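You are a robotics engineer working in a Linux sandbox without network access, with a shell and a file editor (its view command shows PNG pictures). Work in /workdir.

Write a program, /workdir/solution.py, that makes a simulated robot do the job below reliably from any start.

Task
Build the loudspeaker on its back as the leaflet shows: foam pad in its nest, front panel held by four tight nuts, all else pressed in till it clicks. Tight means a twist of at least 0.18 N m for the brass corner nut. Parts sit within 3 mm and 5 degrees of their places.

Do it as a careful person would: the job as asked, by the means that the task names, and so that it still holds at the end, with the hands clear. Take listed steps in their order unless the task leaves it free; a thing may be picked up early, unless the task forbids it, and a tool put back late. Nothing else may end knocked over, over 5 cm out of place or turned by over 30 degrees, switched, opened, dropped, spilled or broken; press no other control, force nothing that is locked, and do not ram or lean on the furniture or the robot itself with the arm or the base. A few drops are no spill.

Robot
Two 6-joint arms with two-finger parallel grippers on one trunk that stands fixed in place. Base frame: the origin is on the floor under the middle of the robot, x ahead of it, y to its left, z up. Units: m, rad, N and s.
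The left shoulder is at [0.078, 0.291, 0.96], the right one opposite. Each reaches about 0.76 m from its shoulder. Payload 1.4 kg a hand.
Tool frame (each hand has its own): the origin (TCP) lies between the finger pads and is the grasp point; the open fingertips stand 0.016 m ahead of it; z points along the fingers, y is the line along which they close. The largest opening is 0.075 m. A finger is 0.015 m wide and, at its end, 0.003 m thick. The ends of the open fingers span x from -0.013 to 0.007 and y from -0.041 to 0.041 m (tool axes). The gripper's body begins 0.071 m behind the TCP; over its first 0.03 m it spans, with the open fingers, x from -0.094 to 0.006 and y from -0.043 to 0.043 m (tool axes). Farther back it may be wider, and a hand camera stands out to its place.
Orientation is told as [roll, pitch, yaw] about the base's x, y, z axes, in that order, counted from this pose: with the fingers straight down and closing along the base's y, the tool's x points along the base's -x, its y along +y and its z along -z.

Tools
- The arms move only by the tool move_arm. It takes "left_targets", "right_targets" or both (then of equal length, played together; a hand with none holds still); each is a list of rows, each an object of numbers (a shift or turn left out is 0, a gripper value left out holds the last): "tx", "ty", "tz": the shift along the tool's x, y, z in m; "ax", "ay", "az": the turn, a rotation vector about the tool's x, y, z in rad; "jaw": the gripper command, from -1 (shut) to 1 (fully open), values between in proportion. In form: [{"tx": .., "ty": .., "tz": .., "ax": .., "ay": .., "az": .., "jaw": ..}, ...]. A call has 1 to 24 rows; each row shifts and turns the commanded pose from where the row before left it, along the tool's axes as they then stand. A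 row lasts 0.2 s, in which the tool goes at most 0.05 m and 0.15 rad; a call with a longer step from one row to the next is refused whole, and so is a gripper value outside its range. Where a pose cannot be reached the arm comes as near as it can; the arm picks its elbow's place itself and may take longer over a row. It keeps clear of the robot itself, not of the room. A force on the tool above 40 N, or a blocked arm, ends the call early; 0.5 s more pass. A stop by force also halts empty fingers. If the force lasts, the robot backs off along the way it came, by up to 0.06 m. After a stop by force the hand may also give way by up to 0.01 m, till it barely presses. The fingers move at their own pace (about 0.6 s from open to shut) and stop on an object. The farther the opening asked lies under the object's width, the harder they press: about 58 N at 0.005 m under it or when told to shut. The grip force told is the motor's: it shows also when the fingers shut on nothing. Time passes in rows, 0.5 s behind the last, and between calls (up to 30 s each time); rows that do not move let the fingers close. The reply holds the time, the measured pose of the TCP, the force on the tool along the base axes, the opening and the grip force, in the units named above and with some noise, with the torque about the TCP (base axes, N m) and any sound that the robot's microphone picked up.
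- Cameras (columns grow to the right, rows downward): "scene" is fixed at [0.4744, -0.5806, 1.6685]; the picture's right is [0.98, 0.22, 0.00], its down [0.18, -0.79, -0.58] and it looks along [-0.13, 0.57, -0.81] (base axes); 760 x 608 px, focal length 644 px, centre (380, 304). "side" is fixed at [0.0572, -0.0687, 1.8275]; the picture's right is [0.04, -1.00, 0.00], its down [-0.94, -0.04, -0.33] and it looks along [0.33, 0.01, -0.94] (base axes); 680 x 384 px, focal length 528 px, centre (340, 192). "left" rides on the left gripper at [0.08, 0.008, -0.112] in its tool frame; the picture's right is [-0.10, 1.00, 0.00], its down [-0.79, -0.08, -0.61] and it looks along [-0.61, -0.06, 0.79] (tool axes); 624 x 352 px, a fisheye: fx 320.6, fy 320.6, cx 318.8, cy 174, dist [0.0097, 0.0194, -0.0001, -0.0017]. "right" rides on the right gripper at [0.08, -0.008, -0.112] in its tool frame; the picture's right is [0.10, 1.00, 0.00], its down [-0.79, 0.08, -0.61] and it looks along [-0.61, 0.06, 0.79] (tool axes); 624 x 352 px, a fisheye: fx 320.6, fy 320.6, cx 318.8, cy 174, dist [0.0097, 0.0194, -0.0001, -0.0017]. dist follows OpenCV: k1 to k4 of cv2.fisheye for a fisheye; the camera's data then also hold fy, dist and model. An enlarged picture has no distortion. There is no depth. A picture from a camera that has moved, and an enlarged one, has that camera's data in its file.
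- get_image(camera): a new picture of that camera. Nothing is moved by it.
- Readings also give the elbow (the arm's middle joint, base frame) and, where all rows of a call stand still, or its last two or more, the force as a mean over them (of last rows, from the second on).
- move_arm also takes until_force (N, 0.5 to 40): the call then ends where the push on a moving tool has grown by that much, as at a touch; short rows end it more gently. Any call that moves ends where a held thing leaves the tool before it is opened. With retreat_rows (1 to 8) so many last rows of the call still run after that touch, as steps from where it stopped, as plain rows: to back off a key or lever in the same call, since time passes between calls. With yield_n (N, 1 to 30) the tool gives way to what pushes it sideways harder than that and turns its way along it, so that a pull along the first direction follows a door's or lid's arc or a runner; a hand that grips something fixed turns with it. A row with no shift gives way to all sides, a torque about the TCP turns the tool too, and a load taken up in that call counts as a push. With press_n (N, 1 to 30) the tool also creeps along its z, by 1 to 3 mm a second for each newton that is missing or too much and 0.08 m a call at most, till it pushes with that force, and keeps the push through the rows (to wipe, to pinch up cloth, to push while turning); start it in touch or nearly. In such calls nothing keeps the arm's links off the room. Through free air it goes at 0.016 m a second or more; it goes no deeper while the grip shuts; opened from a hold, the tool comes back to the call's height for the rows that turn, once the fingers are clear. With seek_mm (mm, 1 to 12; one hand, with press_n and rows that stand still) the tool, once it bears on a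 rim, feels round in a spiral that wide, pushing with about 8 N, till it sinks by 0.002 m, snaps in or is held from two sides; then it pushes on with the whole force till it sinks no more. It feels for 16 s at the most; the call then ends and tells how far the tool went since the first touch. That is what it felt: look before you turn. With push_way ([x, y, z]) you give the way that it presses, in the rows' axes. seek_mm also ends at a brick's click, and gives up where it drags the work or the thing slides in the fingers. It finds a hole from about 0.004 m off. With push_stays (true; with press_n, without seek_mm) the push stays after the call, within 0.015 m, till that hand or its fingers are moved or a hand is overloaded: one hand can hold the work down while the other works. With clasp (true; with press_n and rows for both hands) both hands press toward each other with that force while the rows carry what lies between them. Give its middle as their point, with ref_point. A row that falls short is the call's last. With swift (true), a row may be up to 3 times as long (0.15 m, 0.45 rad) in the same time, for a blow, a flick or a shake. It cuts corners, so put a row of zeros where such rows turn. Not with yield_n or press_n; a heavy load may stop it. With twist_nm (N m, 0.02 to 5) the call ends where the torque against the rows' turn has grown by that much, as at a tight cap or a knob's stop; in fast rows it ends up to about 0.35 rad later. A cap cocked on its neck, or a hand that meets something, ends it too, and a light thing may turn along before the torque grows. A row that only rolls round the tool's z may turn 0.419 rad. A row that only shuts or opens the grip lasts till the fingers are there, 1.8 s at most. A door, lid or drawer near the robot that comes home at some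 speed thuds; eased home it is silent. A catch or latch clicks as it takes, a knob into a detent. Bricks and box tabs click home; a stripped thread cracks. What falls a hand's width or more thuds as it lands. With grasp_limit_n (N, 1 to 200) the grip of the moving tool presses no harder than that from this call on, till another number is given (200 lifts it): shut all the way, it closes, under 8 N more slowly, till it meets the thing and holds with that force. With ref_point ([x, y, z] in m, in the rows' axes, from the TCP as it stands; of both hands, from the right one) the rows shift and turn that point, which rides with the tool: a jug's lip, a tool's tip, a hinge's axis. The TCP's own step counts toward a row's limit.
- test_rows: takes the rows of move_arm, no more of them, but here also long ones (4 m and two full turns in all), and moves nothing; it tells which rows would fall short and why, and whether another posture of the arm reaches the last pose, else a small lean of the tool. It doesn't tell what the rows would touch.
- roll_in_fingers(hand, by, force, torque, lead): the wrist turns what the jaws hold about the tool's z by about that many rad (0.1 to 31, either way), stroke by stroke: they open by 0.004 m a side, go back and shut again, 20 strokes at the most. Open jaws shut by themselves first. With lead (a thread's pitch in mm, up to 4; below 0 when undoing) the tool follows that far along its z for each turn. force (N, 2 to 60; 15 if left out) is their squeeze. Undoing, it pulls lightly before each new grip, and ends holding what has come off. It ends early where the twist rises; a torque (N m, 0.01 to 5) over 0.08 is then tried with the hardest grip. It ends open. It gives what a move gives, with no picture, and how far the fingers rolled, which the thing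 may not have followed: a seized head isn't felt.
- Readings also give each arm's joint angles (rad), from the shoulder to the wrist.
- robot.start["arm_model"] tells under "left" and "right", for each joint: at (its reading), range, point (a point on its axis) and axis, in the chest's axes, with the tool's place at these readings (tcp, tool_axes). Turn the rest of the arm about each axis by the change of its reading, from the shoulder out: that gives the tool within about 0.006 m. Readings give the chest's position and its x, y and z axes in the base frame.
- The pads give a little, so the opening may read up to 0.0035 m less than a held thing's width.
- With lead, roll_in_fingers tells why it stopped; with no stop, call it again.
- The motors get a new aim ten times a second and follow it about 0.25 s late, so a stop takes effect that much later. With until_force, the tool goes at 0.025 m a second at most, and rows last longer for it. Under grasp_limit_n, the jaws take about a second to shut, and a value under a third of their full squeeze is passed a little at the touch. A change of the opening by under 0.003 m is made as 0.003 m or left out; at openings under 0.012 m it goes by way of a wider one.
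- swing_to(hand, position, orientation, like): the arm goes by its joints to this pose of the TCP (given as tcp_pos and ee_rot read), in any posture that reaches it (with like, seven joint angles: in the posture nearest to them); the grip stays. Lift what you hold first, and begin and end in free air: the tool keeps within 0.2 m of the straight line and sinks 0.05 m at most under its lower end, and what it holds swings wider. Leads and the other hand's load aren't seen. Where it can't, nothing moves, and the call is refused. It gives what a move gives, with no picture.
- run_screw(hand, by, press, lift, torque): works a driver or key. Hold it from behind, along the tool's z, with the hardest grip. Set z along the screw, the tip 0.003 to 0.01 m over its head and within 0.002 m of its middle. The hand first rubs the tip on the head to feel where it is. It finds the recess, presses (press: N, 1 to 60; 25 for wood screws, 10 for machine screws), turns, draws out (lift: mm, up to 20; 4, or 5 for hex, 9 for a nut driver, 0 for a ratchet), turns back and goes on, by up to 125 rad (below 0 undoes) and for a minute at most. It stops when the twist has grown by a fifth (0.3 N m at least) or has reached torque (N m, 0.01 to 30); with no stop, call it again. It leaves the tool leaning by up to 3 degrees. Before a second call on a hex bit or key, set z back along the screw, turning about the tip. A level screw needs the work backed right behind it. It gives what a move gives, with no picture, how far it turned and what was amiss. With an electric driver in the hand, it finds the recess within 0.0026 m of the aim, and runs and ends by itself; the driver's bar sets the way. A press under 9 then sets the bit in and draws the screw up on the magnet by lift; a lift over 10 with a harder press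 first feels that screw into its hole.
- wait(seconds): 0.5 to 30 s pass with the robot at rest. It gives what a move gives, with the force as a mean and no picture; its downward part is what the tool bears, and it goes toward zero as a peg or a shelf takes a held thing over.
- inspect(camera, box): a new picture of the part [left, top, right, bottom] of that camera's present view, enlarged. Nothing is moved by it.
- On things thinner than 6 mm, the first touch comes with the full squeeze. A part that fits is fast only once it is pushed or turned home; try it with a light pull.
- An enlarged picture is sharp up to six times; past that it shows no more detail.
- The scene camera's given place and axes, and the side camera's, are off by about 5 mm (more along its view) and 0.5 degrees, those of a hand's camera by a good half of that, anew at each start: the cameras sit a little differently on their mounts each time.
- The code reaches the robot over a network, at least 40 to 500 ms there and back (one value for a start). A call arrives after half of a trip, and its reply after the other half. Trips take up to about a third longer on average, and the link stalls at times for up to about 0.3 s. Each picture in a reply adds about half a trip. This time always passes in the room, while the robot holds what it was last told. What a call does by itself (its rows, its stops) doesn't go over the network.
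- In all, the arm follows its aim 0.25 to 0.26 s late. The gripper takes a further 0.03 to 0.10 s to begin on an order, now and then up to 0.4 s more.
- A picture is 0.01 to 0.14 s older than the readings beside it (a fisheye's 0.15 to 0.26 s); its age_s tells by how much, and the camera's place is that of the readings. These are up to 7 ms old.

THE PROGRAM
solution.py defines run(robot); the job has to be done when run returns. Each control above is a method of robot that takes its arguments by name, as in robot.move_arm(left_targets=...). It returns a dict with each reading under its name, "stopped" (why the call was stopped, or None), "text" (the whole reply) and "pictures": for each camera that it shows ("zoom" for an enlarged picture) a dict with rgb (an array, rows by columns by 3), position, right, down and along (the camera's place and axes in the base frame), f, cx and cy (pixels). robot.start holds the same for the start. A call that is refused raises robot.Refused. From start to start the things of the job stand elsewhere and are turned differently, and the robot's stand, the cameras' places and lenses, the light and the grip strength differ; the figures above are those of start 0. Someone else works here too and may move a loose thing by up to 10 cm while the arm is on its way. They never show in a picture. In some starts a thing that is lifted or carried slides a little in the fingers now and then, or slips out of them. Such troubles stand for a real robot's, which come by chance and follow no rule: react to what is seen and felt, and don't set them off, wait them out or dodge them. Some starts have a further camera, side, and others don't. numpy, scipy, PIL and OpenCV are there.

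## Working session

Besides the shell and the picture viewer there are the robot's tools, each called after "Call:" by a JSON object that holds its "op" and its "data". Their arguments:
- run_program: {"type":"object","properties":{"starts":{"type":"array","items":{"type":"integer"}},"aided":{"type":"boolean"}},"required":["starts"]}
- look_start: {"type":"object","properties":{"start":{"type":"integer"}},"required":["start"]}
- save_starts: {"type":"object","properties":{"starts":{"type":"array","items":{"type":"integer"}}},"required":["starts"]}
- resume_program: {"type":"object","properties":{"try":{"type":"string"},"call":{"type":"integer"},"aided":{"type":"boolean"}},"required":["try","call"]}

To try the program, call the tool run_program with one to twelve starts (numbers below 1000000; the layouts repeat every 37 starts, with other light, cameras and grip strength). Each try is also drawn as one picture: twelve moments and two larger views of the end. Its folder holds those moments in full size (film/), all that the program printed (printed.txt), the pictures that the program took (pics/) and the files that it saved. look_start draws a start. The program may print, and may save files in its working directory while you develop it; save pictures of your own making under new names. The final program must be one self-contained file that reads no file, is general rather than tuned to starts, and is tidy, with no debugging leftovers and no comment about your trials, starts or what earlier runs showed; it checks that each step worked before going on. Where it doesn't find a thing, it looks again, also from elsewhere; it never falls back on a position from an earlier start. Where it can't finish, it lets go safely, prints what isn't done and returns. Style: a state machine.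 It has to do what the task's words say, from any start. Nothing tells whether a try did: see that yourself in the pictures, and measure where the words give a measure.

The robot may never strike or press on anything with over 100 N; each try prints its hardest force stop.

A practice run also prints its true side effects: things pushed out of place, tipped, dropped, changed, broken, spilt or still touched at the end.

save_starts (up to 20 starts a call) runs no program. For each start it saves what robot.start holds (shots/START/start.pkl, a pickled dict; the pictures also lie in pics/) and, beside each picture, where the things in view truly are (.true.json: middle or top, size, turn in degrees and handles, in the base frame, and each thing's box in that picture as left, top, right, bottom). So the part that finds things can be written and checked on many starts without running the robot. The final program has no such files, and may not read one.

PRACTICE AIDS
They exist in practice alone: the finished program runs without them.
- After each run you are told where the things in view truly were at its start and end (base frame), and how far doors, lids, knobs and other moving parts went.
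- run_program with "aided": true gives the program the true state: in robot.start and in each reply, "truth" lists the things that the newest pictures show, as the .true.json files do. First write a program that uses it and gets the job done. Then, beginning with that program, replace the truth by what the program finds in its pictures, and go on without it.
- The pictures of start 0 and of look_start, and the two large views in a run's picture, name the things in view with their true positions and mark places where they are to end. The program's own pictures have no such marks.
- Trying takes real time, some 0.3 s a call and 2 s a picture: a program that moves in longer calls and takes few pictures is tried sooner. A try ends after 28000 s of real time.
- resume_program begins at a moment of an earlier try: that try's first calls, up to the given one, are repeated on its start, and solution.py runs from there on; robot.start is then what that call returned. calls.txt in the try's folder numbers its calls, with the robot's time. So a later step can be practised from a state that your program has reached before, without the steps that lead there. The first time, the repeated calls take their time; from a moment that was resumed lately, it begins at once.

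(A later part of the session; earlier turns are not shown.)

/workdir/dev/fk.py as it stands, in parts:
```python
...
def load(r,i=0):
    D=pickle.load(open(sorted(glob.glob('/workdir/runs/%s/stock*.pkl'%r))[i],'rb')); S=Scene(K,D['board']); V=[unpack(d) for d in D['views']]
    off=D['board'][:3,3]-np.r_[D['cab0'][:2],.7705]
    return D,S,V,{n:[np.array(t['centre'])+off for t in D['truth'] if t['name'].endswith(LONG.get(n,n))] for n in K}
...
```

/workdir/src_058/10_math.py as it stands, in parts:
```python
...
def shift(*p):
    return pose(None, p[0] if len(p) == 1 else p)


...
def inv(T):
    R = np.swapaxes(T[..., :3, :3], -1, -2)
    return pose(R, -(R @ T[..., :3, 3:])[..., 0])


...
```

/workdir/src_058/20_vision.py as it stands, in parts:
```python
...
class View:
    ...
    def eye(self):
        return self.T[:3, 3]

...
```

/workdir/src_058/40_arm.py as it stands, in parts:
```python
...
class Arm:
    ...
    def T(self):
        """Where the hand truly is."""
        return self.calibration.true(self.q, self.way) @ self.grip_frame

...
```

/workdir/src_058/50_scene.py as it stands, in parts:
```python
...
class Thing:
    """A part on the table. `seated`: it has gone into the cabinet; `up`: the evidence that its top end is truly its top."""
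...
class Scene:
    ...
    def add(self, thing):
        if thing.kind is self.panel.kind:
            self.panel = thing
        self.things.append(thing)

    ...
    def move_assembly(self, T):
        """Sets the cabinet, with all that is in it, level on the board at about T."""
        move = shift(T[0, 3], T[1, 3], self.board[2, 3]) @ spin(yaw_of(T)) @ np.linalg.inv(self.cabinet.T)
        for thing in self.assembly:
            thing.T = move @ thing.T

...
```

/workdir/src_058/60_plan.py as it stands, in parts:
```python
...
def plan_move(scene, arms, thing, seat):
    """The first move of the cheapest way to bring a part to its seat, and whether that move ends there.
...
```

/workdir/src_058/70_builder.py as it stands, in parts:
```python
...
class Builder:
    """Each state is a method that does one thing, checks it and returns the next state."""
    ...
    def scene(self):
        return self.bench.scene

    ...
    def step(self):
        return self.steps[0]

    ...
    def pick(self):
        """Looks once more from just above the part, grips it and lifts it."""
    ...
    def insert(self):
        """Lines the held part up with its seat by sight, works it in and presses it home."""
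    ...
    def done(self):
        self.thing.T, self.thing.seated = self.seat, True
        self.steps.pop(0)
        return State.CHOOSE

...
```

```bash
cd /workdir; cat src/30_models.py; cat dev/lib.py
```

```text
# ---------------------------------------------------------------- the things of the job (mm)

CORNERS = [(1, 1), (1, -1), (-1, -1), (-1, 1)]
BOARD_THICKNESS, FLOOR, RIM, FACE, STUD_TOP = 10.5, 10.0, 84.0, 93.0, 104.4
STUDS = [(97 * i, 57 * j) for i, j in CORNERS]
HOLES = [(-36, 0, 43), (70, 0, 16.5), (37, 44, 12.4), (37, -44, 12.4)]
BOARD_HALF, PANEL_REST = (150, 380), (0, 178, 14)


def board_shape():
    """The work board with its pegs and the rails under the panel; the origin is on its top."""
    s = Shape().rect((-146.7, -377), (146.7, 377), 0)
    for y in (-215, -270):
        s.cylinder(-28, y, 7, 0, 16)
    for x, half in ((-82, 62), (16, 62), (102, 32)):
        s.box((x - 5, PANEL_REST[1] - half, 0), (x + 5, PANEL_REST[1] + half, PANEL_REST[2]))
    return s.box((-82, PANEL_REST[1] - 4, 0), (102, PANEL_REST[1] + 4, 10))


def leaflet_shape():
    """What the hands keep off behind the board, where the leaflet leans back with other things beside it."""
    s = Shape().box((295, -900, 0), (600, 900, 95)).box((153, -900, 0), (600, -305, 95))
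    for x in range(153, 260, 15):
        s.box((x, -325, 0), (600, 160, 1.9 * (x - 135)))
    return s.box((270, -900, 0), (600, 160, 275))


def trunk_shape():
    s = Shape().box((-90, -430, 800), (165, 430, 860), "tb")
    for y in (-300, 300):
        s.cylinder(60, y, 58, 860, 1050)
    return s


def cabinet_shape():
    s = Shape()
    s.rect((-109.8, -70), (109.8, 70), RIM).rect((-109.8, -70), (109.8, 70), 0).rect((-99.6, -59.6), (99.6, 59.6), RIM)
    s.box((-110, -70, 0), (110, 70, FLOOR)).circle(52, 16, FLOOR, 14.1).circle(52, -19, FLOOR, 7.6)
    for i in (1, -1):
        s.box((-109.8, 59.6 * i, 0), (109.8, 70 * i, RIM)).box((99.6 * i, -70, 0), (109.8 * i, 70, RIM))
    for i, j in CORNERS:
        s.line((109.8 * i, 70 * j, 0), (109.8 * i, 70 * j, RIM)).box((90 * i, 50 * j, 0), (100 * i, 60 * j, RIM))
        s.cylinder(97 * i, 57 * j, 2.8, RIM, STUD_TOP, "s")
        for grown in (0, 4):
            x, y, z = 52 + (22.8 + grown) * i, (35.7 + grown) * j, FLOOR + 6
            s.line((x, y, z), (x, 24.7 * j, z)).line((x, y, z), (52 + 11.8 * i, y, z))
    return s


def stud_shape():
    """The end of a stud that stands out of the panel."""
    return Shape().cylinder(0, 0, 2.8, 0, STUD_TOP - FACE - 0.9, "s").circle(0, 0, STUD_TOP - FACE, 1.9)


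def panel_shape():
    holes = HOLES + [(x, y, 3.5) for x, y in STUDS]
    s = Shape().box((-110, -70, 0), (110, 70, FACE - RIM), "t", holes)
    for x, y, r in holes:
        s.circle(x, y, FACE - RIM, r)
        if r > 10:
            s.circle(x, y, 0, r)
    return s


def crossover_shape():
    s = Shape().box((-22, -35, 0), (22, 35, 3.7), "tsb").box((-20, -31.6, 3.7), (-14.1, -2.1, 8.5), "t")
    s.cylinder(0, 16, 14.1, 26, 28, "tb").cylinder(0, 16, 13.5, 5.7, 26, "s").cylinder(0, 16, 14.1, 3.7, 5.7)
    return s.cylinder(0, -19, 11, 3.7, 10, "tTs", 8.5)


def capacitor_shape():
    return Shape().cylinder(0, 0, 8, 1, 31, "s").cylinder(0, 0, 7, 0, 32, "tb").circle(0, 0, 32.25, 6.05)


def foam_shape():
    return Shape().box((-40.2, -25, 2), (40.2, 25, 24.2), "tsb").box((-37, -22, 0), (37, 22, 26))


def nut_shape():
    return Shape().cylinder(0, 0, 11.2, 0, 11, "tsbT", 3.3)


def tube_shape():
    s = Shape().cylinder(0, 0, 10.9, 0, 1.5, "bB", 9.4).cylinder(0, 0, 12.05, 1.5, 30, "s", 9.5)
    return s.cylinder(0, 0, 15, 30, 39, "tsbT", 9.5)


def tweeter_shape():
    s = Shape().cylinder(0, 0, 15, 0, 16, "sb").cylinder(0, 0, 22, 16, 24.2, "tsb")
    return s.circle(0, 0, 25.4, 11).cylinder(0, 0, 7, 24.2, 31)


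def woofer_shape():
    s = Shape().cylinder(0, 0, 25.7, 0, 14, "sb").cylinder(0, 0, 28, 14, 30).cylinder(0, 0, 40, 34, 41)
    s.cylinder(0, 0, 50, 41.3, 44.3, "tbT", 41).circle(0, 0, 42, 34.4)
    return s.cylinder(0, 0, 11, 41.3, 55, "s").cylinder(0, 0, 7, 55, 64)


def ring_shape():
    return Shape().cylinder(0, 0, 51, 0, 9, "tbTB", 42)


# A finger's cut at several depths: tool z, x of its slanting edge, thickness.
FINGER = np.array([(16, -7.5, 3), (2, -17, 5), (-11, -28, 7), (-25, -43, 12.5), (-38, -57, 18), (-48, -76, 24),
                   (-55, -97, 28), (-72, -97, 30)])


def finger_shape():
    """The outline of the open fingers as their own camera sees it, in tool axes."""
    outline = np.array([(-39.3, 39.4, -22.3), (-23, 37.8, -7), (-12.8, 37.5, 5.2), (-6.2, 37.5, 13.4), (6.5, 37.5, 16),
                        (6.5, 40.5, 16), (7, 42.6, 2.1), (7.5, 44.5, -11.1), (7.5, 50.2, -25.4), (7.5, 55.9, -38.6)])
    s = Shape()
    for points in (outline, outline * [1, -1, 1]):
            s.line(a, b)
    return s


def hand_hulls(opening, spare):
    """Convex pieces that hold the fingers and the gripper's body, in tool axes, grown by `spare` mm."""
    pieces = [[(x, side * (opening * 500 + y), z + spare * (z > 15)) for z, back, thick in pair
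               for x in (back - spare, 7.5 + spare) for y in (-spare, thick + spare)]
              for side in (1, -1) for pair in zip(FINGER, FINGER[1:])]
    pieces.append([(x, y, z) for x in (-97, 10) for y in (-48, 48) for z in (-68 + spare, -100)])
    return [np.array(piece) * MM for piece in pieces]


def strip(corners, half):
    """Points no farther apart than a cabinet wall is thick, on a strip along corners (x, z) that reaches to y = +-half."""
    line = np.vstack([np.linspace(a, b, 1 + int(np.hypot(*np.subtract(a, b)) / 11), endpoint=False)
                      for a, b in zip(corners, corners[1:])] + [corners[-1]])
    return [(x, y, z) for x, z in line for y in np.linspace(-half, half, 2 + half // 7)]


def hand_points(opening):
    """Points all over the hand and its camera, closest together at the fingertips, in tool axes."""
    points = []
    for z in (16, 12, 7, 1, -6, -14, -23, -34, -46, -55):
        back, thick = (np.interp(-z, -FINGER[:, 0], FINGER[:, k]) for k in (1, 2))
        xs = np.linspace(back, 7, 3 + int(-back / 15))
        ys = (0, thick) if thick < 12 else (0, thick / 2, thick)
        points += [(x, side * (opening * 500 + y), z) for x in xs for y in ys for side in (1, -1)]
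    points += strip([(-96, -103), (-96, -69), (10, -69), (10, -103)], 45) + strip([(15, -118), (56, -118)], 14)
    points += strip([(66, -117), (91, -100), (110, -126), (86, -145)], 24)
    points += [p + (-44, 0, z) for p in 42 * around(8) for z in (-135, -175, -215)]
    return np.array(points) * MM
import glob,pickle,time,json,sys
sys.path.insert(0,'/workdir/dev')
for _f in sorted(glob.glob('/workdir/src/[0-8]*.py')):
    exec(compile(open(_f).read(),_f,'exec'))
np.set_printoptions(linewidth=200,suppress=True,precision=2)
from mont import mont
def overlay(v,parts,blockers=(),up=1,col=(255,0,255),img=None):
    if img is None:
        img=v.rgb.copy(); e=cv2.morphologyEx(v.free,cv2.MORPH_GRADIENT,np.ones((2,2),np.uint8))>0; img[e]=(0,255,255)
        img=cv2.resize(img,None,fx=up,fy=up,interpolation=cv2.INTER_CUBIC)
    for u in outline_in(v,parts,blockers,np.zeros(3))[0]:
        cv2.circle(img,tuple((((u+.5)*up-.5)*16).round().astype(int).tolist()),14*up,col,-1,cv2.LINE_AA,4)
    return img
def dumpv(v): return dict(rgb=v.rgb,f=v.f,centre=v.centre,T=v.T,free=v.free)
def loadv(d):
    v=View.__new__(View); v.__dict__.update(d); v.blurred={}; return v
def truth(start):
    return {(t['name'],tuple(t['centre'])):t for f in glob.glob(f'/workdir/shots/{start}/pics/*.true.json') for t in json.load(open(f))['things']}.values()
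def radial(arm,p,lean,dh=0,bank=0):
    d=np.asarray(p)-arm.chain.base
    return pose(leaning(np.arctan2(d[1],d[0])+dh*DEG,lean*DEG,bank*DEG),p)
```

```bash
cd /workdir; ls runs/058_start196/pics | grep png | tr '\n' ' ' | cut -c1-1400; echo; awk 'NR>=135 && NR<=180' runs/058_start196/calls.txt | tr '\n' ';'; echo; ls runs/058_start197/pics | grep png | tail -70 | tr '\n' ' '; tail -110 runs/058_start197/calls.txt | tr '\n' ';'; cat dev/mont.py; cat dev/slips.py; cat dev/stub.py; cat dev/harness.py
```

```text
000_left.png 000_right.png 000_scene.png 000_side.png 006_scene.png 007_side.png 010_zoom.png 012_zoom.png 014_zoom.png 017_zoom.png 019_zoom.png 022_zoom.png 024_zoom.png 027_zoom.png 029_zoom.png 033_zoom.png 036_zoom.png 041_zoom.png 046_zoom.png 048_zoom.png 051_zoom.png 053_zoom.png 056_zoom.png 058_zoom.png 061_zoom.png 062_zoom.png 063_zoom.png 064_zoom.png 065_zoom.png 066_zoom.png 070_zoom.png 075_zoom.png 082_zoom.png 089_zoom.png 100_zoom.png 119_zoom.png 123_zoom.png 126_zoom.png 131_zoom.png 136_zoom.png 142_zoom.png 143_zoom.png 145_zoom.png 146_zoom.png 171_zoom.png 176_zoom.png 180_zoom.png 185_zoom.png 189_zoom.png 201_zoom.png 206_zoom.png 208_zoom.png 209_zoom.png 210_zoom.png 211_zoom.png 212_zoom.png 213_zoom.png 216_zoom.png 219_zoom.png 223_zoom.png 228_zoom.png 230_zoom.png 231_zoom.png 232_zoom.png 233_zoom.png 234_zoom.png 235_zoom.png 237_zoom.png 239_zoom.png 241_zoom.png 243_zoom.png 246_zoom.png 248_zoom.png 250_zoom.png 252_zoom.png 254_zoom.png 259_zoom.png 261_zoom.png 263_zoom.png 265_zoom.png 267_zoom.png 269_zoom.png 271_zoom.png 273_zoom.png 276_zoom.png 278_zoom.png 279_zoom.png 280_zoom.png 281_zoom.png 282_zoom.png 283_zoom.png 285_zoom.png 287_zoom.png 289_zoom.png 291_zoom.png 293_zoom.png 296_zoom.png 298_zoom.png 300_zoom.png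 302_zoom.png 305_zoom.png 307_zoom.png 309_zoom.png 312_zoom.png 314_zoom.png 316_zoom.png 318_zoom.png 320_zo

135 239.3 s move_arm;136 241.3 s move_arm;137 242.3 s move_arm;138 243.3 s move_arm;139 245.4 s move_arm;140 247.3 s move_arm;141 252.8 s move_arm;142 254.1 s move_arm;143 256.1 s move_arm;144 256.2 s inspect;145 258.3 s move_arm;146 261.0 s move_arm;147 263.0 s move_arm;148 263.1 s inspect;149 265.1 s move_arm;150 269.6 s move_arm;151 271.6 s move_arm;152 271.7 s inspect;153 280.9 s move_arm;154 285.0 s move_arm;155 287.0 s move_arm;156 287.1 s inspect;157 288.8 s move_arm;158 290.3 s move_arm;159 291.3 s move_arm;160 291.4 s inspect;161 293.4 s move_arm;162 295.1 s wait;163 295.9 s move_arm;164 296.9 s move_arm;165 298.0 s move_arm;166 300.0 s move_arm;167 300.8 s swing_to;168 302.7 s move_arm;169 306.1 s move_arm;170 308.1 s move_arm;171 308.3 s inspect;172 310.2 s move_arm;173 315.0 s move_arm;174 317.1 s move_arm;175 317.2 s inspect;176 320.6 s move_arm;177 320.7 s inspect;178 320.9 s inspect;179 321.0 s inspect;180 321.4 s inspect;
609_zoom.png 627_zoom.png 629_zoom.png 633_zoom.png 637_zoom.png 638_zoom.png 639_zoom.png 641_zoom.png 642_zoom.png 644_zoom.png 647_zoom.png 649_zoom.png 651_zoom.png 653_zoom.png 662_zoom.png 666_zoom.png 670_zoom.png 673_zoom.png 681_zoom.png 686_zoom.png 691_zoom.png 698_zoom.png 704_zoom.png 712_zoom.png 717_zoom.png 724_zoom.png 733_zoom.png 740_zoom.png 753_zoom.png 766_zoom.png 771_zoom.png 778_zoom.png 782_zoom.png 783_zoom.png 784_zoom.png 786_zoom.png 787_zoom.png 789_zoom.png 791_zoom.png 799_zoom.png 803_zoom.png 807_zoom.png 808_zoom.png 816_zoom.png 822_zoom.png 829_zoom.png 836_zoom.png 843_zoom.png 848_zoom.png 857_zoom.png 862_zoom.png 869_zoom.png 876_zoom.png 886_zoom.png 896_zoom.png 902_zoom.png 906_zoom.png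 913_zoom.png 920_zoom.png 929_zoom.png 934_zoom.png 942_zoom.png 948_zoom.png 955_zoom.png 961_zoom.png 965_zoom.png 969_zoom.png 973_zoom.png 974_zoom.png 989_zoom.png 1187 2307.1 s move_arm;1188 2307.2 s inspect;1189 2311.0 s move_arm;1190 2311.2 s inspect;1191 2313.1 s move_arm;1192 2313.3 s inspect;1193 2316.3 s move_arm;1194 2316.5 s inspect;1195 2316.8 s inspect;1196 2317.0 s inspect;1197 2317.5 s inspect;1198 2317.7 s inspect;1199 2317.9 s inspect;1200 2329.6 s move_arm;1201 2329.7 s inspect;1202 2331.7 s move_arm;1203 2331.8 s inspect;1204 2333.8 s move_arm;1205 2334.0 s inspect;1206 2336.3 s move_arm;1207 2336.5 s inspect;1208 2339.3 s move_arm;1209 2339.5 s inspect;1210 2341.9 s move_arm;1211 2342.0 s inspect;1212 2345.0 s move_arm;1213 2345.2 s inspect;1214 2349.8 s move_arm;1215 2349.9 s inspect;1216 2351.9 s move_arm;1217 2352.0 s inspect;1218 2354.8 s move_arm;1219 2359.8 s move_arm;1220 2359.9 s inspect;1221 2361.9 s move_arm;1222 2362.0 s inspect;1223 2364.1 s move_arm;1224 2364.3 s inspect;1225 2366.1 s move_arm;1226 2368.3 s move_arm;1227 2370.5 s move_arm;1228 2370.6 s inspect;1229 2372.8 s move_arm;1230 2373.0 s inspect;1231 2375.9 s move_arm;1232 2376.1 s inspect;1233 2378.9 s move_arm;1234 2379.1 s inspect;1235 2382.9 s move_arm;1236 2383.0 s inspect;1237 2385.1 s move_arm;1238 2385.2 s inspect;1239 2388.2 s move_arm;1240 2388.3 s inspect;1241 2388.6 s inspect;1242 2388.8 s inspect;1243 2389.2 s inspect;1244 2389.4 s inspect;1245 2389.7 s inspect;1246 2402.4 s move_arm;1247 2402.6 s inspect;1248 2404.6 s move_arm;1249 2404.7 s inspect;1250 2406.7 s move_arm;1251 2406.9 s inspect;1252 2409.3 s move_arm;1253 2409.4 s inspect;1254 2412.2 s move_arm;1255 2412.4 s inspect;1256 2414.8 s move_arm;1257 2415.0 s inspect;1258 2417.9 s move_arm;1259 2418.1 s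 inspect;1260 2422.7 s move_arm;1261 2422.9 s inspect;1262 2424.8 s move_arm;1263 2425.0 s inspect;1264 2427.8 s move_arm;1265 2432.7 s move_arm;1266 2432.9 s inspect;1267 2434.8 s move_arm;1268 2435.0 s inspect;1269 2437.0 s move_arm;1270 2437.2 s inspect;1271 2439.9 s move_arm;1272 2440.1 s inspect;1273 2442.3 s move_arm;1274 2442.4 s inspect;1275 2445.4 s move_arm;1276 2445.6 s inspect;1277 2448.6 s move_arm;1278 2448.7 s inspect;1279 2452.5 s move_arm;1280 2452.7 s inspect;1281 2454.6 s move_arm;1282 2454.8 s inspect;1283 2457.8 s move_arm;1284 2457.9 s inspect;1285 2458.2 s inspect;1286 2458.4 s inspect;1287 2458.8 s inspect;1288 2459.1 s inspect;1289 2459.3 s inspect;1290 2472.1 s move_arm;1291 2472.3 s inspect;1292 2474.8 s move_arm;1293 2474.9 s inspect;1294 2477.5 s move_arm;1295 2477.6 s inspect;1296 2483.3 s move_arm;import sys,pickle,numpy as np
from PIL import Image, ImageDraw
def mont(ims,cols,out='/workdir/view/m.png',size=None,labels=None):
    ims=[Image.fromarray(i) if isinstance(i,np.ndarray) else Image.open(i).convert('RGB') if isinstance(i,str) else i for i in ims]
    if size:
        ims=[i.resize((int(i.width*size/max(i.size)),int(i.height*size/max(i.size))),Image.LANCZOS) for i in ims]
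    W=max(i.width for i in ims);H=max(i.height for i in ims)
    M=Image.new('RGB',(W*cols,H*((len(ims)+cols-1)//cols)))
    for k,i in enumerate(ims):
        M.paste(i,((k%cols)*W,(k//cols)*H))
        if labels: ImageDraw.Draw(M).text(((k%cols)*W+3,(k//cols)*H+3),str(labels[k]),fill=(255,255,0))
    M.save(out)
if __name__=='__main__':
    cols=int(sys.argv[1]); size=int(sys.argv[2]) or None
    mont(sys.argv[3:],cols,size=size,labels=[a.split('/')[-1] for a in sys.argv[3:]])
import glob,re,sys
tot=0
for d in sorted(glob.glob('runs/0[34]*_start*')):
    try: L=open(d+'/log.txt').read().split('\n')
    except: continue
    picks=0; st=''
    for i,l in enumerate(L):
        m=re.match(r'^([A-Z_]+) (\w*) ?c(\d+)',l)
        if m:
            if m[1] in('INSERT','SET_DOWN') and st.startswith('PICK'): picks+=1
            st=m[1]+' '+m[2]
        if 'TROUBLE' in l and ('left the tool' in l or 'slipped' in l):
            nxt=[x for x in L[i:i+40] if x.strip().startswith('see ')]
            t=re.search(r'see (\w+).*err (\[[^\]]*\]) y\S+ t(\S+)',nxt[0]) if nxt else None
            row=re.search(r'row (\d+)',l)
            print(d[5:],'pick#',picks,st,'row',row and row[1],t and t.groups())
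    tot+=picks
print(tot)
import sys,os; sys.path.insert(0,'/workdir/dev')
import harness
def run(robot):
    harness.main(robot,limit=30,stop=lambda b,s:harness.G.time>3800)
"""dev wrapper: logs, overlays, checkpoints."""
import lib, traceback, os, io, resource
from lib import *
G=type('G',(),{})(); G.calls=0; G.time=0; G.truth=[]; G.n=0; G.b=None; G.f=None; G.notes=[]; G.cab=None; G.depth=0; G.all={}; G.seat=np.eye(4)
def log(*a):
    if G.f is None: G.f=open('log.txt','a')
    print(*a,file=G.f,flush=True)
def mm(v): return '['+' '.join('%.1f'%(x*1000) for x in v)+']'
def hl(T):
    h=np.degrees(np.arctan2(-T[0,1],T[1,1])); f=spin(-h*DEG)[:3,:3]@T[:3,2]; return '%.0f/%.0f/%.0f'%(h,np.degrees(np.arctan2(f[0],-f[2])),np.degrees(np.arcsin(T[2,1])))
def wrapm(cls,name):
    def deco(fn):
        old=getattr(cls,name); setattr(cls,name,lambda *a,**k: fn(old,*a,**k))
    return deco
def save(view,parts,tag,blockers=()):
    G.n+=1; cv2.imwrite('my%03d_%s.jpg'%(G.n,tag),overlay(view,parts,blockers)[...,::-1],[cv2.IMWRITE_JPEG_QUALITY,80])
    pickle.dump(dict(png=cv2.imencode('.jpg',view.rgb,[cv2.IMWRITE_JPEG_QUALITY,97])[1],free=cv2.imencode('.png',view.free)[1],f=view.f,centre=view.centre,T=view.T,things=[(t.kind.name,t.T,t.seated) for t in G.b.scene.things],board=G.b.scene.board,index=G.b.scene.things.index(G.b.thing) if G.b.thing in G.b.scene.things else -1,truth=G.truth),open('v%03d.pkl'%G.n,'wb'))
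    return '#%d'%G.n
LONG={'foam':'pad','crossover':'crossover board'}
def true_of(thing):
    """truth of the thing, relative to the estimate (both relative to the cabinet)"""
    S=G.b.scene; c=[t for t in G.truth if t['name'].endswith(LONG.get(thing.kind.name,thing.kind.name))]
    if not c or G.cab is None: return ''
    off=S.board[:3,3]-np.r_[G.cab0[:2],.7705]
    t=min(c,key=lambda t:np.linalg.norm(t['centre']+off-thing.middle))
    return 'err %s y%.0f t%s'%(mm(t['centre']+off-thing.middle),t['yaw'],t['tilt'])+(' at %s'%mm(np.array(t['centre'])-np.r_[G.cab['centre'][:2],.7705]) if G.state in('CHECK','STANCE','TIGHTEN','PRESS') else '')
@wrapm(Link,'__call__')
def _(old,self,control,**k):
    r=old(self,control,**k); G.calls+=1; G.time=r.get('time',G.time)
    if r.get('pictures') and 'truth' in r:
        G.all.update({(t['name'],tuple(np.round(np.array(t['centre'])*100))):t for t in r['truth']})
        G.truth=r['truth']; G.cab=([t for t in G.truth if 'cabinet' in t['name']] or [G.cab])[0]
    extra=[l for l in r['text'].split('\n') if not l.startswith(('left','right','chest','time'))] if control in('move_arm','swing_to','wait') else []
    extra=[l for l in extra if not l.startswith('stops so far')]
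    if extra: log('      !',G.calls,' | '.join(extra)[:260])
    return r
@wrapm(Arm,'look')
def _(old,self,*a,**k):
    G.view=old(self,*a,**k); return G.view
@wrapm(Arm,'learn_from')
def _(old,self,view,marks):
    T=view.T; ok=old(self,view,marks); log('   cal',self.side,ok,mm(gap(T,view.T))); return ok
@wrapm(Arm,'find_fingers')
def _(old,self,views):
    ok=old(self,views); log('   fingers',self.side,ok,mm(gap(np.eye(4),self.grip_frame))); return ok
@wrapm(Arm,'trim')
def _(old,self,point,goal,*a,**k):
    c=G.calls; e=moved(self.T,point)-goal; old(self,point,goal,*a,**k); log('   trim',hl(self.T),mm(e),'->',mm(moved(self.T,point)-goal),G.calls-c,'calls')
def rel(arm,point): return mm(moved(arm.T,point)-G.seat[:3,3])
@wrapm(Arm,'lower')
def _(old,self,point,depth): old(self,point,depth); log('   lower',rel(self,point))
@wrapm(Arm,'rub')
def _(old,self,point,move,angle,force,drag):
    p=moved(self.T,point); old(self,point,move,angle,force,drag); log('   rub',mm(p+move-G.seat[:3,3]),'d%.1f'%drag,'->',rel(self,point),'Fz',self.force[2])
@wrapm(Arm,'push')
def _(old,self,point,force): old(self,point,force); log('   push',force,rel(self,point),self.force)
@wrapm(Arm,'set_opening')
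def _(old,self,o,**k): old(self,o,**k); log('   jaw %.0f -> %.1f'%(o*1000,self.opening*1000))
@wrapm(Arm,'play')
def _(old,self,*a,**k):
    try: old(self,*a,**k)
    finally:
        if 'swift' in k or k.get('pace')==.6: log('   %s'%('turn %.2f'%k['twist_nm'] if 'twist_nm' in k else 'back' if 'swift' in k else 'tighten'),hl(self.T),rel(self,np.array([0,0,.011])),'w %.1f'%(self.opening*1000),'F',self.force,'Mz %+.3f'%self.torque[2],'lag',mm(self.aim-self.q))
def wrapf(name):
    def deco(fn):
        old=getattr(lib,name); setattr(lib,name,lambda *a,**k: fn(old,*a,**k))
    return deco
@wrapf('fit')
def _(old,*a,**k): G.fit=old(*a,**k); return G.fit
@wrapf('fit_hard')
def _(old,*a,**k): G.fit=old(*a,**k); return G.fit
@wrapf('find_board')
def _(old,*a): r=old(*a); log('   board %.2f'%r[0],None if r[1] is None else (r[1][:3,3]*1000,np.degrees(yaw_of(r[1])))); return r
@wrapf('search')
def _(old,views,scene,kind,*a):
    r=old(views,scene,kind,*a); log('   search',kind.name,len(views),*['%.2f%s'%(s,mm(moved(inv(scene.board)@T,kind.middle))) for T,s in r[:6]]); return r
@wrapf('likeness')
def _(old,*a): G.colour=old(*a); return G.colour
@wrapf('silver_end')
def _(old,*a): r=old(*a); log('   silver %.2f'%r); return r
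@wrapf('track')
def _(old,view,thing,blockers,*a):
    r=old(view,thing,blockers,*a); G.track=r; return r
@wrapf('refine')
def _(old,*a,**k): G.refine=old(*a,**k); return G.refine
def packv(v): return dict(jpg=cv2.imencode('.jpg',v.rgb,[cv2.IMWRITE_JPEG_QUALITY,96,cv2.IMWRITE_JPEG_SAMPLING_FACTOR,cv2.IMWRITE_JPEG_SAMPLING_FACTOR_444])[1],free=cv2.imencode('.png',v.free)[1],f=v.f,centre=v.centre,T=v.T)
@wrapm(Bench,'take_stock')
def _(old,self,views,wanted):
    pickle.dump(dict(views=[packv(v) for v in views],wanted=wanted,board=self.scene.board,things=[(t.kind.name,t.T,t.seated) for t in self.scene.things],truth=list(G.all.values()),cab0=G.cab0),open('stock%04d.pkl'%G.calls,'wb'))
    c=time.process_time(); old(self,views,wanted); log('   stock cpu %.0f'%(time.process_time()-c))
@wrapm(Bench,'note')
def _(old,self,thing,found,view):
    T=thing.T@shift(thing.kind.middle); ok=old(self,thing,found,view); d=gap(T,thing.T@shift(thing.kind.middle))
    log('   see',thing.kind.name,self.arm.side[0],hl(self.arm.T),'%.2f'%found.score,'moved',mm(d[:3]),'%.1fdeg'%np.degrees(np.linalg.norm(d[3:])),'tilt %.0f'%np.degrees(tilt_of(thing.T)),true_of(thing),save(view,[(thing.kind.shape,thing.T if found.T is None else found.T)],thing.kind.name,self.scene.parts(thing))); return ok
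@wrapm(Bench,'sight_held')
def _(old,self,arm):
    H=arm.H@shift(arm.held.kind.middle); old(self,arm)
    if not arm.held.kind.soft: log('   held %.2f'%G.track.score,mm(gap(H,arm.H@shift(arm.held.kind.middle))),'w %.1f'%(arm.opening*1000),true_of(arm.held),save(G.view,[arm.held.part],'held'))
@wrapm(Bench,'sight_cabinet')
def _(old,self,arm,point,*a):
    T0=self.scene.cabinet.T; parts=[t.part for t in self.scene.assembly]
    try: T=old(self,arm,point,*a)
    except Trouble: log('   cabinet FAILED %.2f'%G.fit.score,save(G.view,parts,'cabfail')); raise
    m=T@inv(T0); log('   cabinet %.2f/%d'%(G.fit.score,G.fit.count),mm(moved(m,point)-point),mm(rotvec(m[:3,:3])),'total',mm(gap(self.scene.board,T)[[0,1,5]]),'true',mm(np.r_[np.array(G.cab['centre'][:2])-G.cab0[:2],G.cab['yaw']*DEG]) if G.cab else '',save(G.view,[(s,m@P) for s,P in parts],'cab',self.scene.parts(*self.scene.assembly))); return T
@wrapm(Bench,'sight_stud')
def _(old,self,arm,seat):
    r=old(self,arm,seat); log('   stud %.2f/%d'%(G.fit.score,G.fit.count),mm((r-seat)[:3,3])); return r
@wrapm(Bench,'sight_landing')
def _(old,self,arm,place):
    off,seen=old(self,arm,place); log('   landed %.2f'%G.refine.score,'off [%.2f %.2f %.1f]'%tuple(off*1000),'tilt %.1f'%np.degrees(tilt_of(G.refine.T)),'Fz',arm.force[2],save(G.view,[(arm.held.kind.shape,G.refine.T)],'landed')); return off,seen
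@wrapm(Arm,'touch_down')
def _(old,self,q,point):
    old(self,q,point); log('   peck',hl(self.T),rel(self,point),'lag',mm(self.aim-self.q))
@wrapm(Builder,'sight_seat')
def _(old,self,arm): G.seat=old(self,arm); return G.seat
@wrapm(Builder,'sight_nut')
def _(old,self,arm):
    seat,h=old(self,arm); G.seat=shift(seat)
    log('   nut %.2f height %.1f'%(G.refine.score,-99 if h is None else h*1000),true_of(self.thing),save(G.view,[(self.thing.kind.shape,G.refine.T)],'nut')); return seat,h
@wrapm(Builder,'stance')
def _(old,self):
    s=old(self); k=self.step.stroke; log('   stroke',k.arm.side,np.degrees(k[2:7]).round(),'drift',mm(k.drift[0]),mm(k.drift[1])); return s
@wrapm(Arm,'haul')
def _(old,self,T,way,force):
    f=old(self,T,way,force); log('   haul %.1f'%force,mm(gap(self.T,T)),'F',self.force); return f
@wrapm(Builder,'work_in')
def _(old,self,seat,*a):
    old(self,seat,*a); log('   in',rel(self.move.arm,self.move.arm.H[:3,3]))
@wrapm(Builder,'plan')
def _(old,self):
    s=old(self); m=self.move
    if s is State.PICK: log('   plan',self.thing.kind.name,m.arm.side,'%.1f'%m.cost,'final' if self.final else 'relay to '+mm((inv(self.scene.board)@m.place.T)[:3,3]),hl(m.pick.T),hl(m.place.T),'G',mm(m.G[:3,3]),'open',mm([m.pick.opening,m.place.opening]))
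    else: log('   plan failed',self.trouble); G.notes.append(self.step.name+':noway')
    return s
class Out(pickle.Pickler):
    def persistent_id(s,o):
        if o is G.b.bench.link: return 'link'
        if o is G.b.bench.fixed: return 'fixed'
        if o is G.b.bench.kinds: return 'kinds'
        if isinstance(o,Kind): return o.name
def checkpoint(state):
    if not os.path.exists('fixed.pkl'): pickle.dump(G.b.bench.fixed,open('fixed.pkl','wb'))
    t,G.b.trouble=G.b.trouble,G.b.trouble if isinstance(G.b.trouble,Trouble) else None
    open('index.txt','a').write('%.3f %s/ck%04d.pkl\n'%(G.time,os.getcwd(),G.calls))
    Out(open('ck%04d.pkl'%G.calls,'wb')).dump(dict(b=G.b,state=state.name,calls=G.calls,time=G.time,clicks=G.b.bench.link.latched,cab0=G.cab0,cab=G.cab,n=G.n)); G.b.trouble=t
def restore(path,robot):
    link=Link(robot) if robot else None; kinds=make_kinds(); u=pickle.Unpickler(open(path,'rb'))
    known=dict(kinds,link=link,kinds=kinds,fixed=pickle.load(open(os.path.dirname(path)+'/fixed.pkl','rb'))); u.persistent_load=known.get
    d=u.load(); G.b=d['b']; G.calls=d['calls']; G.time=d['time']; G.cab0=d['cab0']; G.cab=d['cab']; G.n=d['n']; G.seat=G.b.seat if G.b.steps and G.b.scene else np.eye(4); G.colour=[0]
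    if link: link.latched=d['clicks']; link.arms=G.b.bench.arms
    return State[d['state']]
@wrapm(Builder,'enter')
def _(old,self,state):
    if G.stop(self,state): G.stop=lambda *a:False; state=State.FINISH
    G.state=state.name
    if state not in(State.CHOOSE,): log('%s %s c%d t%.0f u%.0f r%.0f'%(state.name,self.step.name if self.steps else '',G.calls,G.time,time.process_time(),time.time()-G.t0))
    checkpoint(state)
    if state is State.SEARCH: G.notes.append(self.step.name+':search')
    try: return old(self,state)
    except Exception as e:
        log('   TROUBLE',repr(e) if isinstance(e,Trouble) else ' / '.join('%s:%d'%(f.name,f.lineno) for f in traceback.extract_tb(e.__traceback__) if 'harness' not in f.filename)+' '+repr(e)); G.notes.append('%s:%s:%s'%(self.step.name if self.steps else '',state.name,type(e).__name__))
        if not isinstance(e,Trouble) or len(G.notes)>G.limit: G.stop=lambda *a:True
        raise
lib.print=log
def main(robot,skip=(),stop=lambda b,s:False,resume=None,limit=6):
    G.stop=stop; G.limit=limit; G.t0=time.time()
    if robot.start['time']>0:
        path=min(((abs(float(l.split()[0])-robot.start['time']),-i,l.split()[1]) for f in glob.glob('/workdir/runs/%s*/index.txt'%resume) for i,l in enumerate(open(f))))[2]
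        state=restore(path,robot); log('RESUMED',path)
    else:
        G.b=Builder(robot); state=State.SURVEY; G.cab=([t for t in robot.start.get('truth',[]) if 'cabinet' in t['name']] or [None])[0]; G.cab0=G.cab and G.cab['centre']; G.colour=[0]
    G.skip=skip
    if skip:
        @wrapm(Builder,'choose')
        def _(old,self):
            while self.steps and (self.step.name in skip or 13-len(self.steps) in skip): self.steps.pop(0)
            return old(self)
    G.b.run(state)
    print('left:',[s.name for s in G.b.steps],'t %.0f cpu %.0f mem %.0f'%(G.time,time.process_time(),resource.getrusage(0).ru_maxrss/1024),*G.notes[:12])
```

```bash
cd /workdir; P=runs/058_start196/pics; python3 dev/mont.py 3 420 $P/171_zoom.png $P/176_zoom.png $P/180_zoom.png $P/185_zoom.png $P/189_zoom.png $P/201_zoom.png; sed -i 's/runs\/0\[34\]\*_start/runs\/0[345]*_start/' dev/slips.py; python3 dev/slips.py
```

```text
030_start3 pick# 4 INSERT nut row 5 ('nut', '[4.7 -1.7 0.2]', '0')
030_start5 pick# 2 INSERT nut row 5 ('nut', '[-3.2 1.5 0.2]', '0')
032_start3 pick# 1 INSERT panel row 6 ('panel', '[25.3 115.9 -29.8]', '39')
032_start5 pick# 2 INSERT nut row 5 ('nut', '[-2.4 2.2 0.3]', '0')
032_start5 pick# 3 INSERT nut row 5 ('nut', '[22.0 -0.2 5.6]', '90')
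037_start10 pick# 2 INSERT nut row 20 ('nut', '[-2.0 0.8 -0.4]', '0')
037_start14 pick# 2 INSERT nut row 5 ('nut', '[-0.2 0.3 0.2]', '0')
037_start14 pick# 3 INSERT nut row 1 ('nut', '[0.0 0.1 0.3]', '0')
037_start2 pick# 5 RECOVER nut row 7 ('nut', '[-25.2 -5.5 92.8]', '0')
039_start10 pick# 1 INSERT panel row 5 ('panel', '[-0.9 2.0 -0.2]', '0')
041_start10 pick# 2 INSERT crossover row 1 ('crossover', '[-3.7 3.2 -0.2]', '0')
041_start10 pick# 3 INSERT crossover row 1 ('crossover', '[-4.0 2.8 -0.5]', '0')
041_start19 pick# 3 SET_DOWN capacitor row 20 ('capacitor', '[0.6 0.1 1.3]', '0')
041_start19 pick# 13 PICK tweeter row 6 ('tweeter', '[-1.2 0.8 -0.6]', '0')
041_start19 pick# 16 PICK ring row 7 ('ring', '[-0.6 -0.7 0.8]', '0')
041_start3 pick# 8 INSERT nut row 9 ('nut', '[-32.6 -59.4 0.7]', '0')
041_start3 pick# 8 PICK nut row 7 ('nut', '[-107.2 -18.9 -2.3]', '0')
041_start3 pick# 18 INSERT ring row 5 None
042_start14 pick# 2 INSERT crossover row 5 ('crossover', '[2.2 -0.2 -0.6]', '0')
043_start18 pick# 10 SET_DOWN tube row 7 ('tube', '[1.2 0.6 -1.6]', '86')
044_start15 pick# 3 SET_DOWN capacitor row 19 ('capacitor', '[-3.8 -0.2 0.7]', '90')
044_start24 pick# 7 PICK nut row 6 ('nut', '[0.5 -0.2 -0.7]', '0')
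044_start24 pick# 11 INSERT nut row 6 ('nut', '[-45.8 -54.8 -0.2]', '0')
044_start25 pick# 5 PICK panel row 7 ('panel', '[0.4 1.3 -0.5]', '0')
044_start25 pick# 6 INSERT panel row 1 ('panel', '[0.0 0.9 -0.1]', '0')
044_start25 pick# 11 SCREW nut row 1 ('tube', '[-2.6 0.4 0.0]', '86')
044_start25 pick# 18 INSERT ring row 6 ('ring', '[-1.0 2.2 0.2]', '0')
044_start26 pick# 2 INSERT crossover row 5 ('crossover', '[-0.8 2.5 0.2]', '0')
044_start26 pick# 9 PICK nut row 7 ('nut', '[0.2 -0.1 -0.6]', '0')
044_start26 pick# 15 INSERT tweeter row 5 ('tweeter', '[-70.7 5.0 0.7]', '155')
046_start84 pick# 1 SET_DOWN crossover row 6 ('crossover', '[-7.2 -1.1 0.5]', '0')
046_start84 pick# 10 SCREW nut row 2 ('nut', '[2.1 -0.7 -0.5]', '0')
046_start84 pick# 14 SET_DOWN tube row 7 ('tube', '[2.6 0.2 -1.5]', '180')
046_start94 pick# 9 SCREW nut row 1 ('nut', '[1.8 -0.1 -0.5]', '0')
046_start94 pick# 11 INSERT nut row 5 ('nut', '[0.6 0.8 -0.7]', '0')
046_start94 pick# 11 RECOVER nut row 1 ('nut', '[0.6 0.8 -0.7]', '0')
046_start97 pick# 11 PICK tweeter row 8 ('tweeter', '[-0.3 1.6 -0.9]', '0')
047_start100 pick# 8 PICK nut row 7 ('nut', '[-1.2 1.1 -0.4]', '0')
047_start112 pick# 3 PICK capacitor row 7 ('capacitor', '[3.1 -0.5 -0.3]', '0')
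047_start112 pick# 8 INSERT nut row 6 ('nut', '[-21.5 -32.3 -2.1]', '0')
047_start115 pick# 16 INSERT tweeter row 1 ('tweeter', '[0.7 -0.5 -0.8]', '0')
047_start117 pick# 14 INSERT tweeter row 5 ('tweeter', '[54.6 11.2 4.9]', '67')
047_start117 pick# 17 PICK ring row 7 ('ring', '[-1.3 -0.9 0.4]', '0')
047_start118 pick# 4 SET_DOWN capacitor row 5 ('capacitor', '[-1.2 0.7 0.2]', '90')
047_start124 pick# 8 RECOVER nut row 1 None
047_start124 pick# 8 SCREW nut row 1 None
048_start121 pick# 17 INSERT woofer row 1 ('woofer', '[1.4 2.3 -0.6]', '0')
048_start121 pick# 19 INSERT ring row 5 ('ring', '[-27.9 15.7 -2.3]', '0')
048_start126 pick# 6 PICK nut row 6 ('nut', '[1.4 -1.8 -0.8]', '0')
048_start126 pick# 7 INSERT nut row 23 ('nut', '[1.1 -0.4 -0.7]', '0')
048_start126 pick# 17 INSERT tube row 5 ('tube', '[53.9 14.4 -6.1]', '86')
048_start126 pick# 18 SET_DOWN tube row 1 ('tube', '[-1.3 0.4 0.3]', '0')
048_start126 pick# 21 INSERT woofer row 5 ('woofer', '[51.0 51.4 5.8]', '62')
048_start136 pick# 10 INSERT nut row 5 ('nut', '[18.2 -80.4 -0.2]', '0')
051_start126 pick# 4 SET_DOWN woofer row 5 ('woofer', '[0.7 1.7 -0.6]', '0')
051_start157 pick# 0 PICK crossover row 6 ('crossover', '[-5.2 -3.0 -0.2]', '0')
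051_start161 pick# 7 INSERT nut row 5 ('nut', '[22.3 -93.4 -0.1]', '0')
051_start161 pick# 17 PICK ring row 7 ('ring', '[-3.3 0.9 0.5]', '0')
051_start162 pick# 5 PICK panel row 7 ('panel', '[-0.2 0.9 0.4]', '0')
051_start162 pick# 9 INSERT nut row 6 ('nut', '[-0.5 0.1 0.6]', '0')
051_start162 pick# 12 SET_DOWN tube row 5 ('tube', '[-0.6 1.2 1.6]', '86')
051_start163 pick# 15 INSERT woofer row 5 ('woofer', '[0.6 -0.5 0.3]', '0')
054_start168 pick# 9 INSERT nut row 4 ('nut', '[1.6 0.7 -0.1]', '0')
054_start173 pick# 4 SET_DOWN foam row 5 ('foam', '[0.3 0.2 2.9]', '0')
054_start173 pick# 18 INSERT ring row 5 ('ring', '[-0.7 1.4 2.1]', '0')
054_start185 pick# 8 PICK nut row 7 ('nut', '[-2.9 0.6 -1.2]', '0')
054_start187 pick# 5 PICK nut row 7 ('nut', '[-2.0 0.3 -0.3]', '0')
055_start186 pick# 2 PICK nut row 7 ('nut', '[-0.3 -0.8 -0.2]', '0')
057_start192 pick# 0 PICK crossover row 7 ('crossover', '[-3.2 -1.2 0.5]', '0')
057_start192 pick# 5 PICK foam row 7 ('foam', '[-4.4 -1.2 1.4]', '0')
057_start192 pick# 8 INSERT nut row 5 ('nut', '[1.6 -0.1 -0.9]', '0')
057_start192 pick# 11 INSERT nut row 12 ('nut', '[15.3 -32.6 -0.1]', '0')
057_start32 pick# 8 INSERT nut row 5 ('nut', '[-0.8 -1.2 -0.2]', '0')
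057_start66 pick# 3 SET_DOWN capacitor row 4 ('capacitor', '[2.2 2.5 0.3]', '90')
057_start67 pick# 15 PICK ring row 7 ('ring', '[-2.1 2.2 -0.4]', '0')
057_start71 pick# 9 INSERT nut row 7 ('nut', '[-9.6 -74.4 -0.1]', '0')
057_start71 pick# 14 INSERT woofer row 1 ('woofer', '[-9.3 2.4 -36.3]', '9')
1764
```

View /workdir/view/m.png

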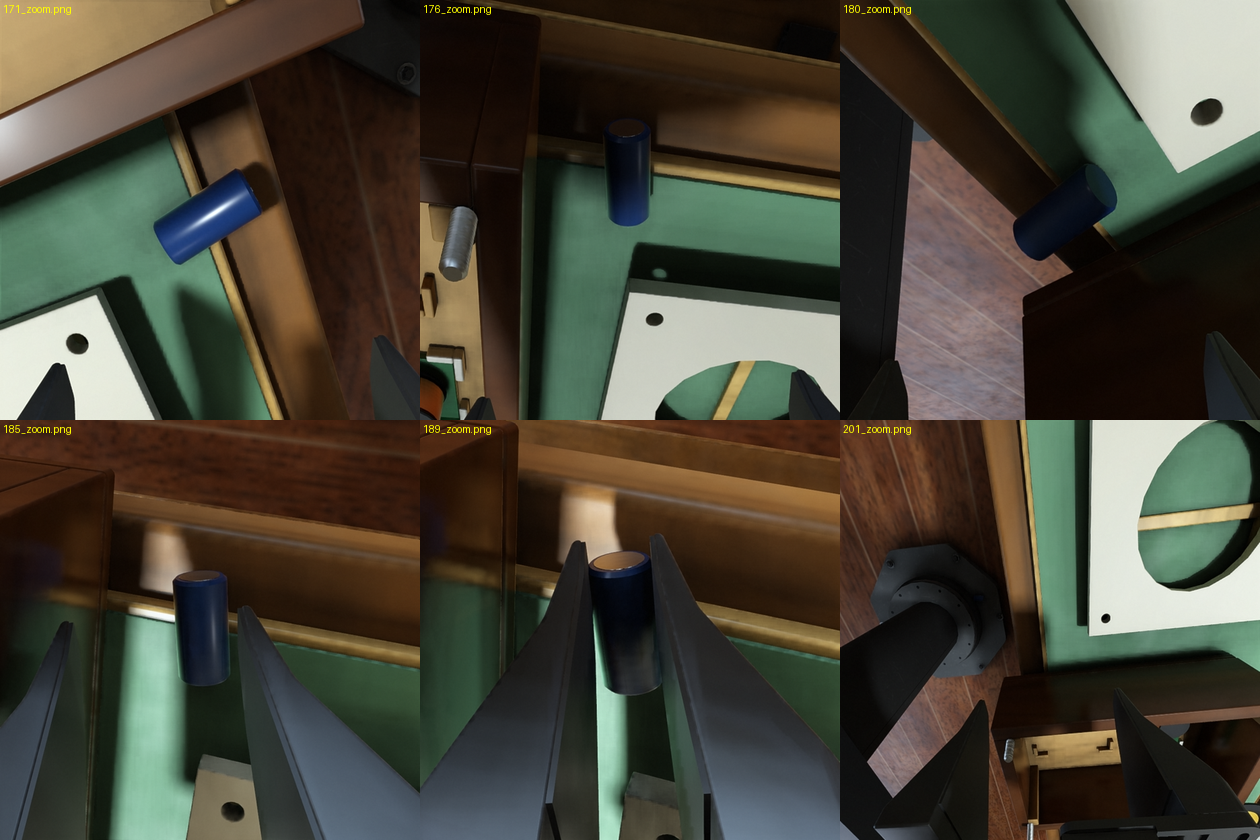

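```bash
cd /workdir; export OMP_NUM_THREADS=1; cat > dev/w1.py <<'E'
import sys; sys.path.insert(0,'/workdir/dev')
from lib import *
class R: pass
def make(bx,by,dx=0,upto='woofer'):
    r=R(); r.start=pickle.load(open('/workdir/shots/12/start.pkl','rb')); r.Refused=Exception
    b=Builder(r); B=b.bench; B.scene=S=Scene(B.kinds,shift(bx,by,.7705))
    while b.step.name!=upto:
        t=S.panel if b.step.name=='panel' else Thing(B.kinds[b.step.name],np.eye(4))
        if t is not S.panel: S.add(t)
        b.thing=t; b.done()
    S.move_assembly(shift(bx+dx,by,.7705))
    return b
def attempt(b,t,seat):
    try:
        m,f=plan_move(b.scene,b.bench.arms,t,seat); T=m.pick.T
        return '%s %.1f lean %.0f %s'%(m.arm.side,m.cost,np.degrees(np.arccos(-T[2,2])),'final' if f else np.round((inv(b.scene.board)@m.place.T)[:2,3]*1000))
    except NoWay: return 'NOWAY'
if __name__=='__main__':
  for dx in (0,-.04,-.08):
    for leaf in (0,.05):
        b=make(.526,.044,dx); S=b.scene; K=S.kinds
        S.leaflet=(S.leaflet[0],shift(leaf,0,0)@S.board)
        w=Thing(K['woofer'],shift(.675,-.043,.7705)); S.add(w); S.add(Thing(K['ring'],shift(.606,-.256,.7705)))
        for fails in (0,4):
            w.failures=fails; t=time.time(); print(dx,leaf,fails,attempt(b,w,None),'%.1fs'%(time.time()-t))
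E
python3 dev/w1.py; P=runs/058_start197/pics; ls $P | grep png | sort -n | tail -75 | tr '\n' ' '; awk 'NR>=1095 && NR<=1160' runs/058_start197/calls.txt | tr '\n' ';'
```

```text
0 0 0 NOWAY 0.3s
0 0 4 right 9.0 lean 50 [ -87. -174.] 0.3s
0 0.05 0 right 8.1 lean 55 [ -88. -174.] 0.3s
0 0.05 4 right 7.3 lean 55 [ -88. -174.] 0.3s
-0.04 0 0 NOWAY 0.3s
-0.04 0 4 right 7.6 lean 50 [ -87. -174.] 0.3s
-0.04 0.05 0 right 6.9 lean 50 [ -87. -174.] 0.3s
-0.04 0.05 4 right 6.6 lean 50 [ -87. -174.] 0.3s
-0.08 0 0 right 8.2 lean 50 [ -87. -174.] 0.3s
-0.08 0 4 right 7.2 lean 50 [ -87. -174.] 0.3s
-0.08 0.05 0 right 6.9 lean 50 [ -87. -174.] 0.3s
-0.08 0.05 4 right 6.6 lean 50 [ -87. -174.] 0.3s
1222_zoom.png 1224_zoom.png 1226_zoom.png 1228_zoom.png 1230_zoom.png 1232_zoom.png 1234_zoom.png 1236_zoom.png 1238_zoom.png 1241_zoom.png 1243_zoom.png 1245_zoom.png 1249_zoom.png 1251_zoom.png 1253_zoom.png 1255_zoom.png 1257_zoom.png 1259_zoom.png 1261_zoom.png 1262_zoom.png 1263_zoom.png 1264_zoom.png 1265_zoom.png 1266_zoom.png 1268_zoom.png 1270_zoom.png 1272_zoom.png 1274_zoom.png 1276_zoom.png 1278_zoom.png 1280_zoom.png 1282_zoom.png 1284_zoom.png 1287_zoom.png 1289_zoom.png 1291_zoom.png 1295_zoom.png 1298_zoom.png 1300_zoom.png 1302_zoom.png 1304_zoom.png 1306_zoom.png 1308_zoom.png 1309_zoom.png 1310_zoom.png 1311_zoom.png 1312_zoom.png 1313_zoom.png 1315_zoom.png 1317_zoom.png 1319_zoom.png 1321_zoom.png 1323_zoom.png 1325_zoom.png 1327_zoom.png 1329_zoom.png 1331_zoom.png 1334_zoom.png 1336_zoom.png 1338_zoom.png 1340_zoom.png 1342_zoom.png 1344_zoom.png 1346_zoom.png 1348_zoom.png 1350_zoom.png 1352_zoom.png 1353_zoom.png 1354_zoom.png 1355_zoom.png 1356_zoom.png 1357_zoom.png 1359_zoom.png 1361_zoom.png 1363_zoom.png 1095 2141.1 s move_arm;1096 2142.3 s move_arm;1097 2143.7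 s move_arm;1098 2145.0 s move_arm;1099 2146.1 s move_arm;1100 2147.6 s move_arm;1101 2149.8 s move_arm;1102 2151.5 s move_arm;1103 2153.5 s move_arm;1104 2153.7 s inspect;1105 2156.9 s move_arm;1106 2157.0 s inspect;1107 2162.7 s move_arm;1108 2164.2 s move_arm;1109 2169.0 s move_arm;1110 2169.1 s inspect;1111 2172.2 s move_arm;1112 2172.3 s inspect;1113 2176.2 s move_arm;1114 2176.4 s inspect;1115 2179.4 s move_arm;1116 2179.5 s inspect;1117 2183.9 s move_arm;1118 2184.0 s inspect;1119 2184.3 s inspect;1120 2184.5 s inspect;1121 2184.9 s inspect;1122 2185.1 s inspect;1123 2185.3 s inspect;1124 2197.8 s move_arm;1125 2198.1 s inspect;1126 2200.5 s move_arm;1127 2200.6 s inspect;1128 2203.0 s move_arm;1129 2203.1 s inspect;1130 2205.5 s move_arm;1131 2205.7 s inspect;1132 2208.2 s move_arm;1133 2208.4 s inspect;1134 2211.0 s move_arm;1135 2211.2 s inspect;1136 2213.5 s move_arm;1137 2213.6 s inspect;1138 2215.6 s move_arm;1139 2217.7 s move_arm;1140 2217.8 s inspect;1141 2222.6 s move_arm;1142 2222.8 s inspect;1143 2223.0 s inspect;1144 2223.2 s inspect;1145 2223.7 s inspect;1146 2223.9 s inspect;1147 2224.1 s inspect;1148 2236.2 s move_arm;1149 2236.4 s inspect;1150 2242.0 s move_arm;1151 2247.1 s move_arm;1152 2247.3 s inspect;1153 2253.2 s move_arm;1154 2257.4 s move_arm;1155 2257.5 s inspect;1156 2259.5 s move_arm;1157 2259.6 s inspect;1158 2261.6 s move_arm;1159 2261.8 s inspect;1160 2264.2 s move_arm;
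```

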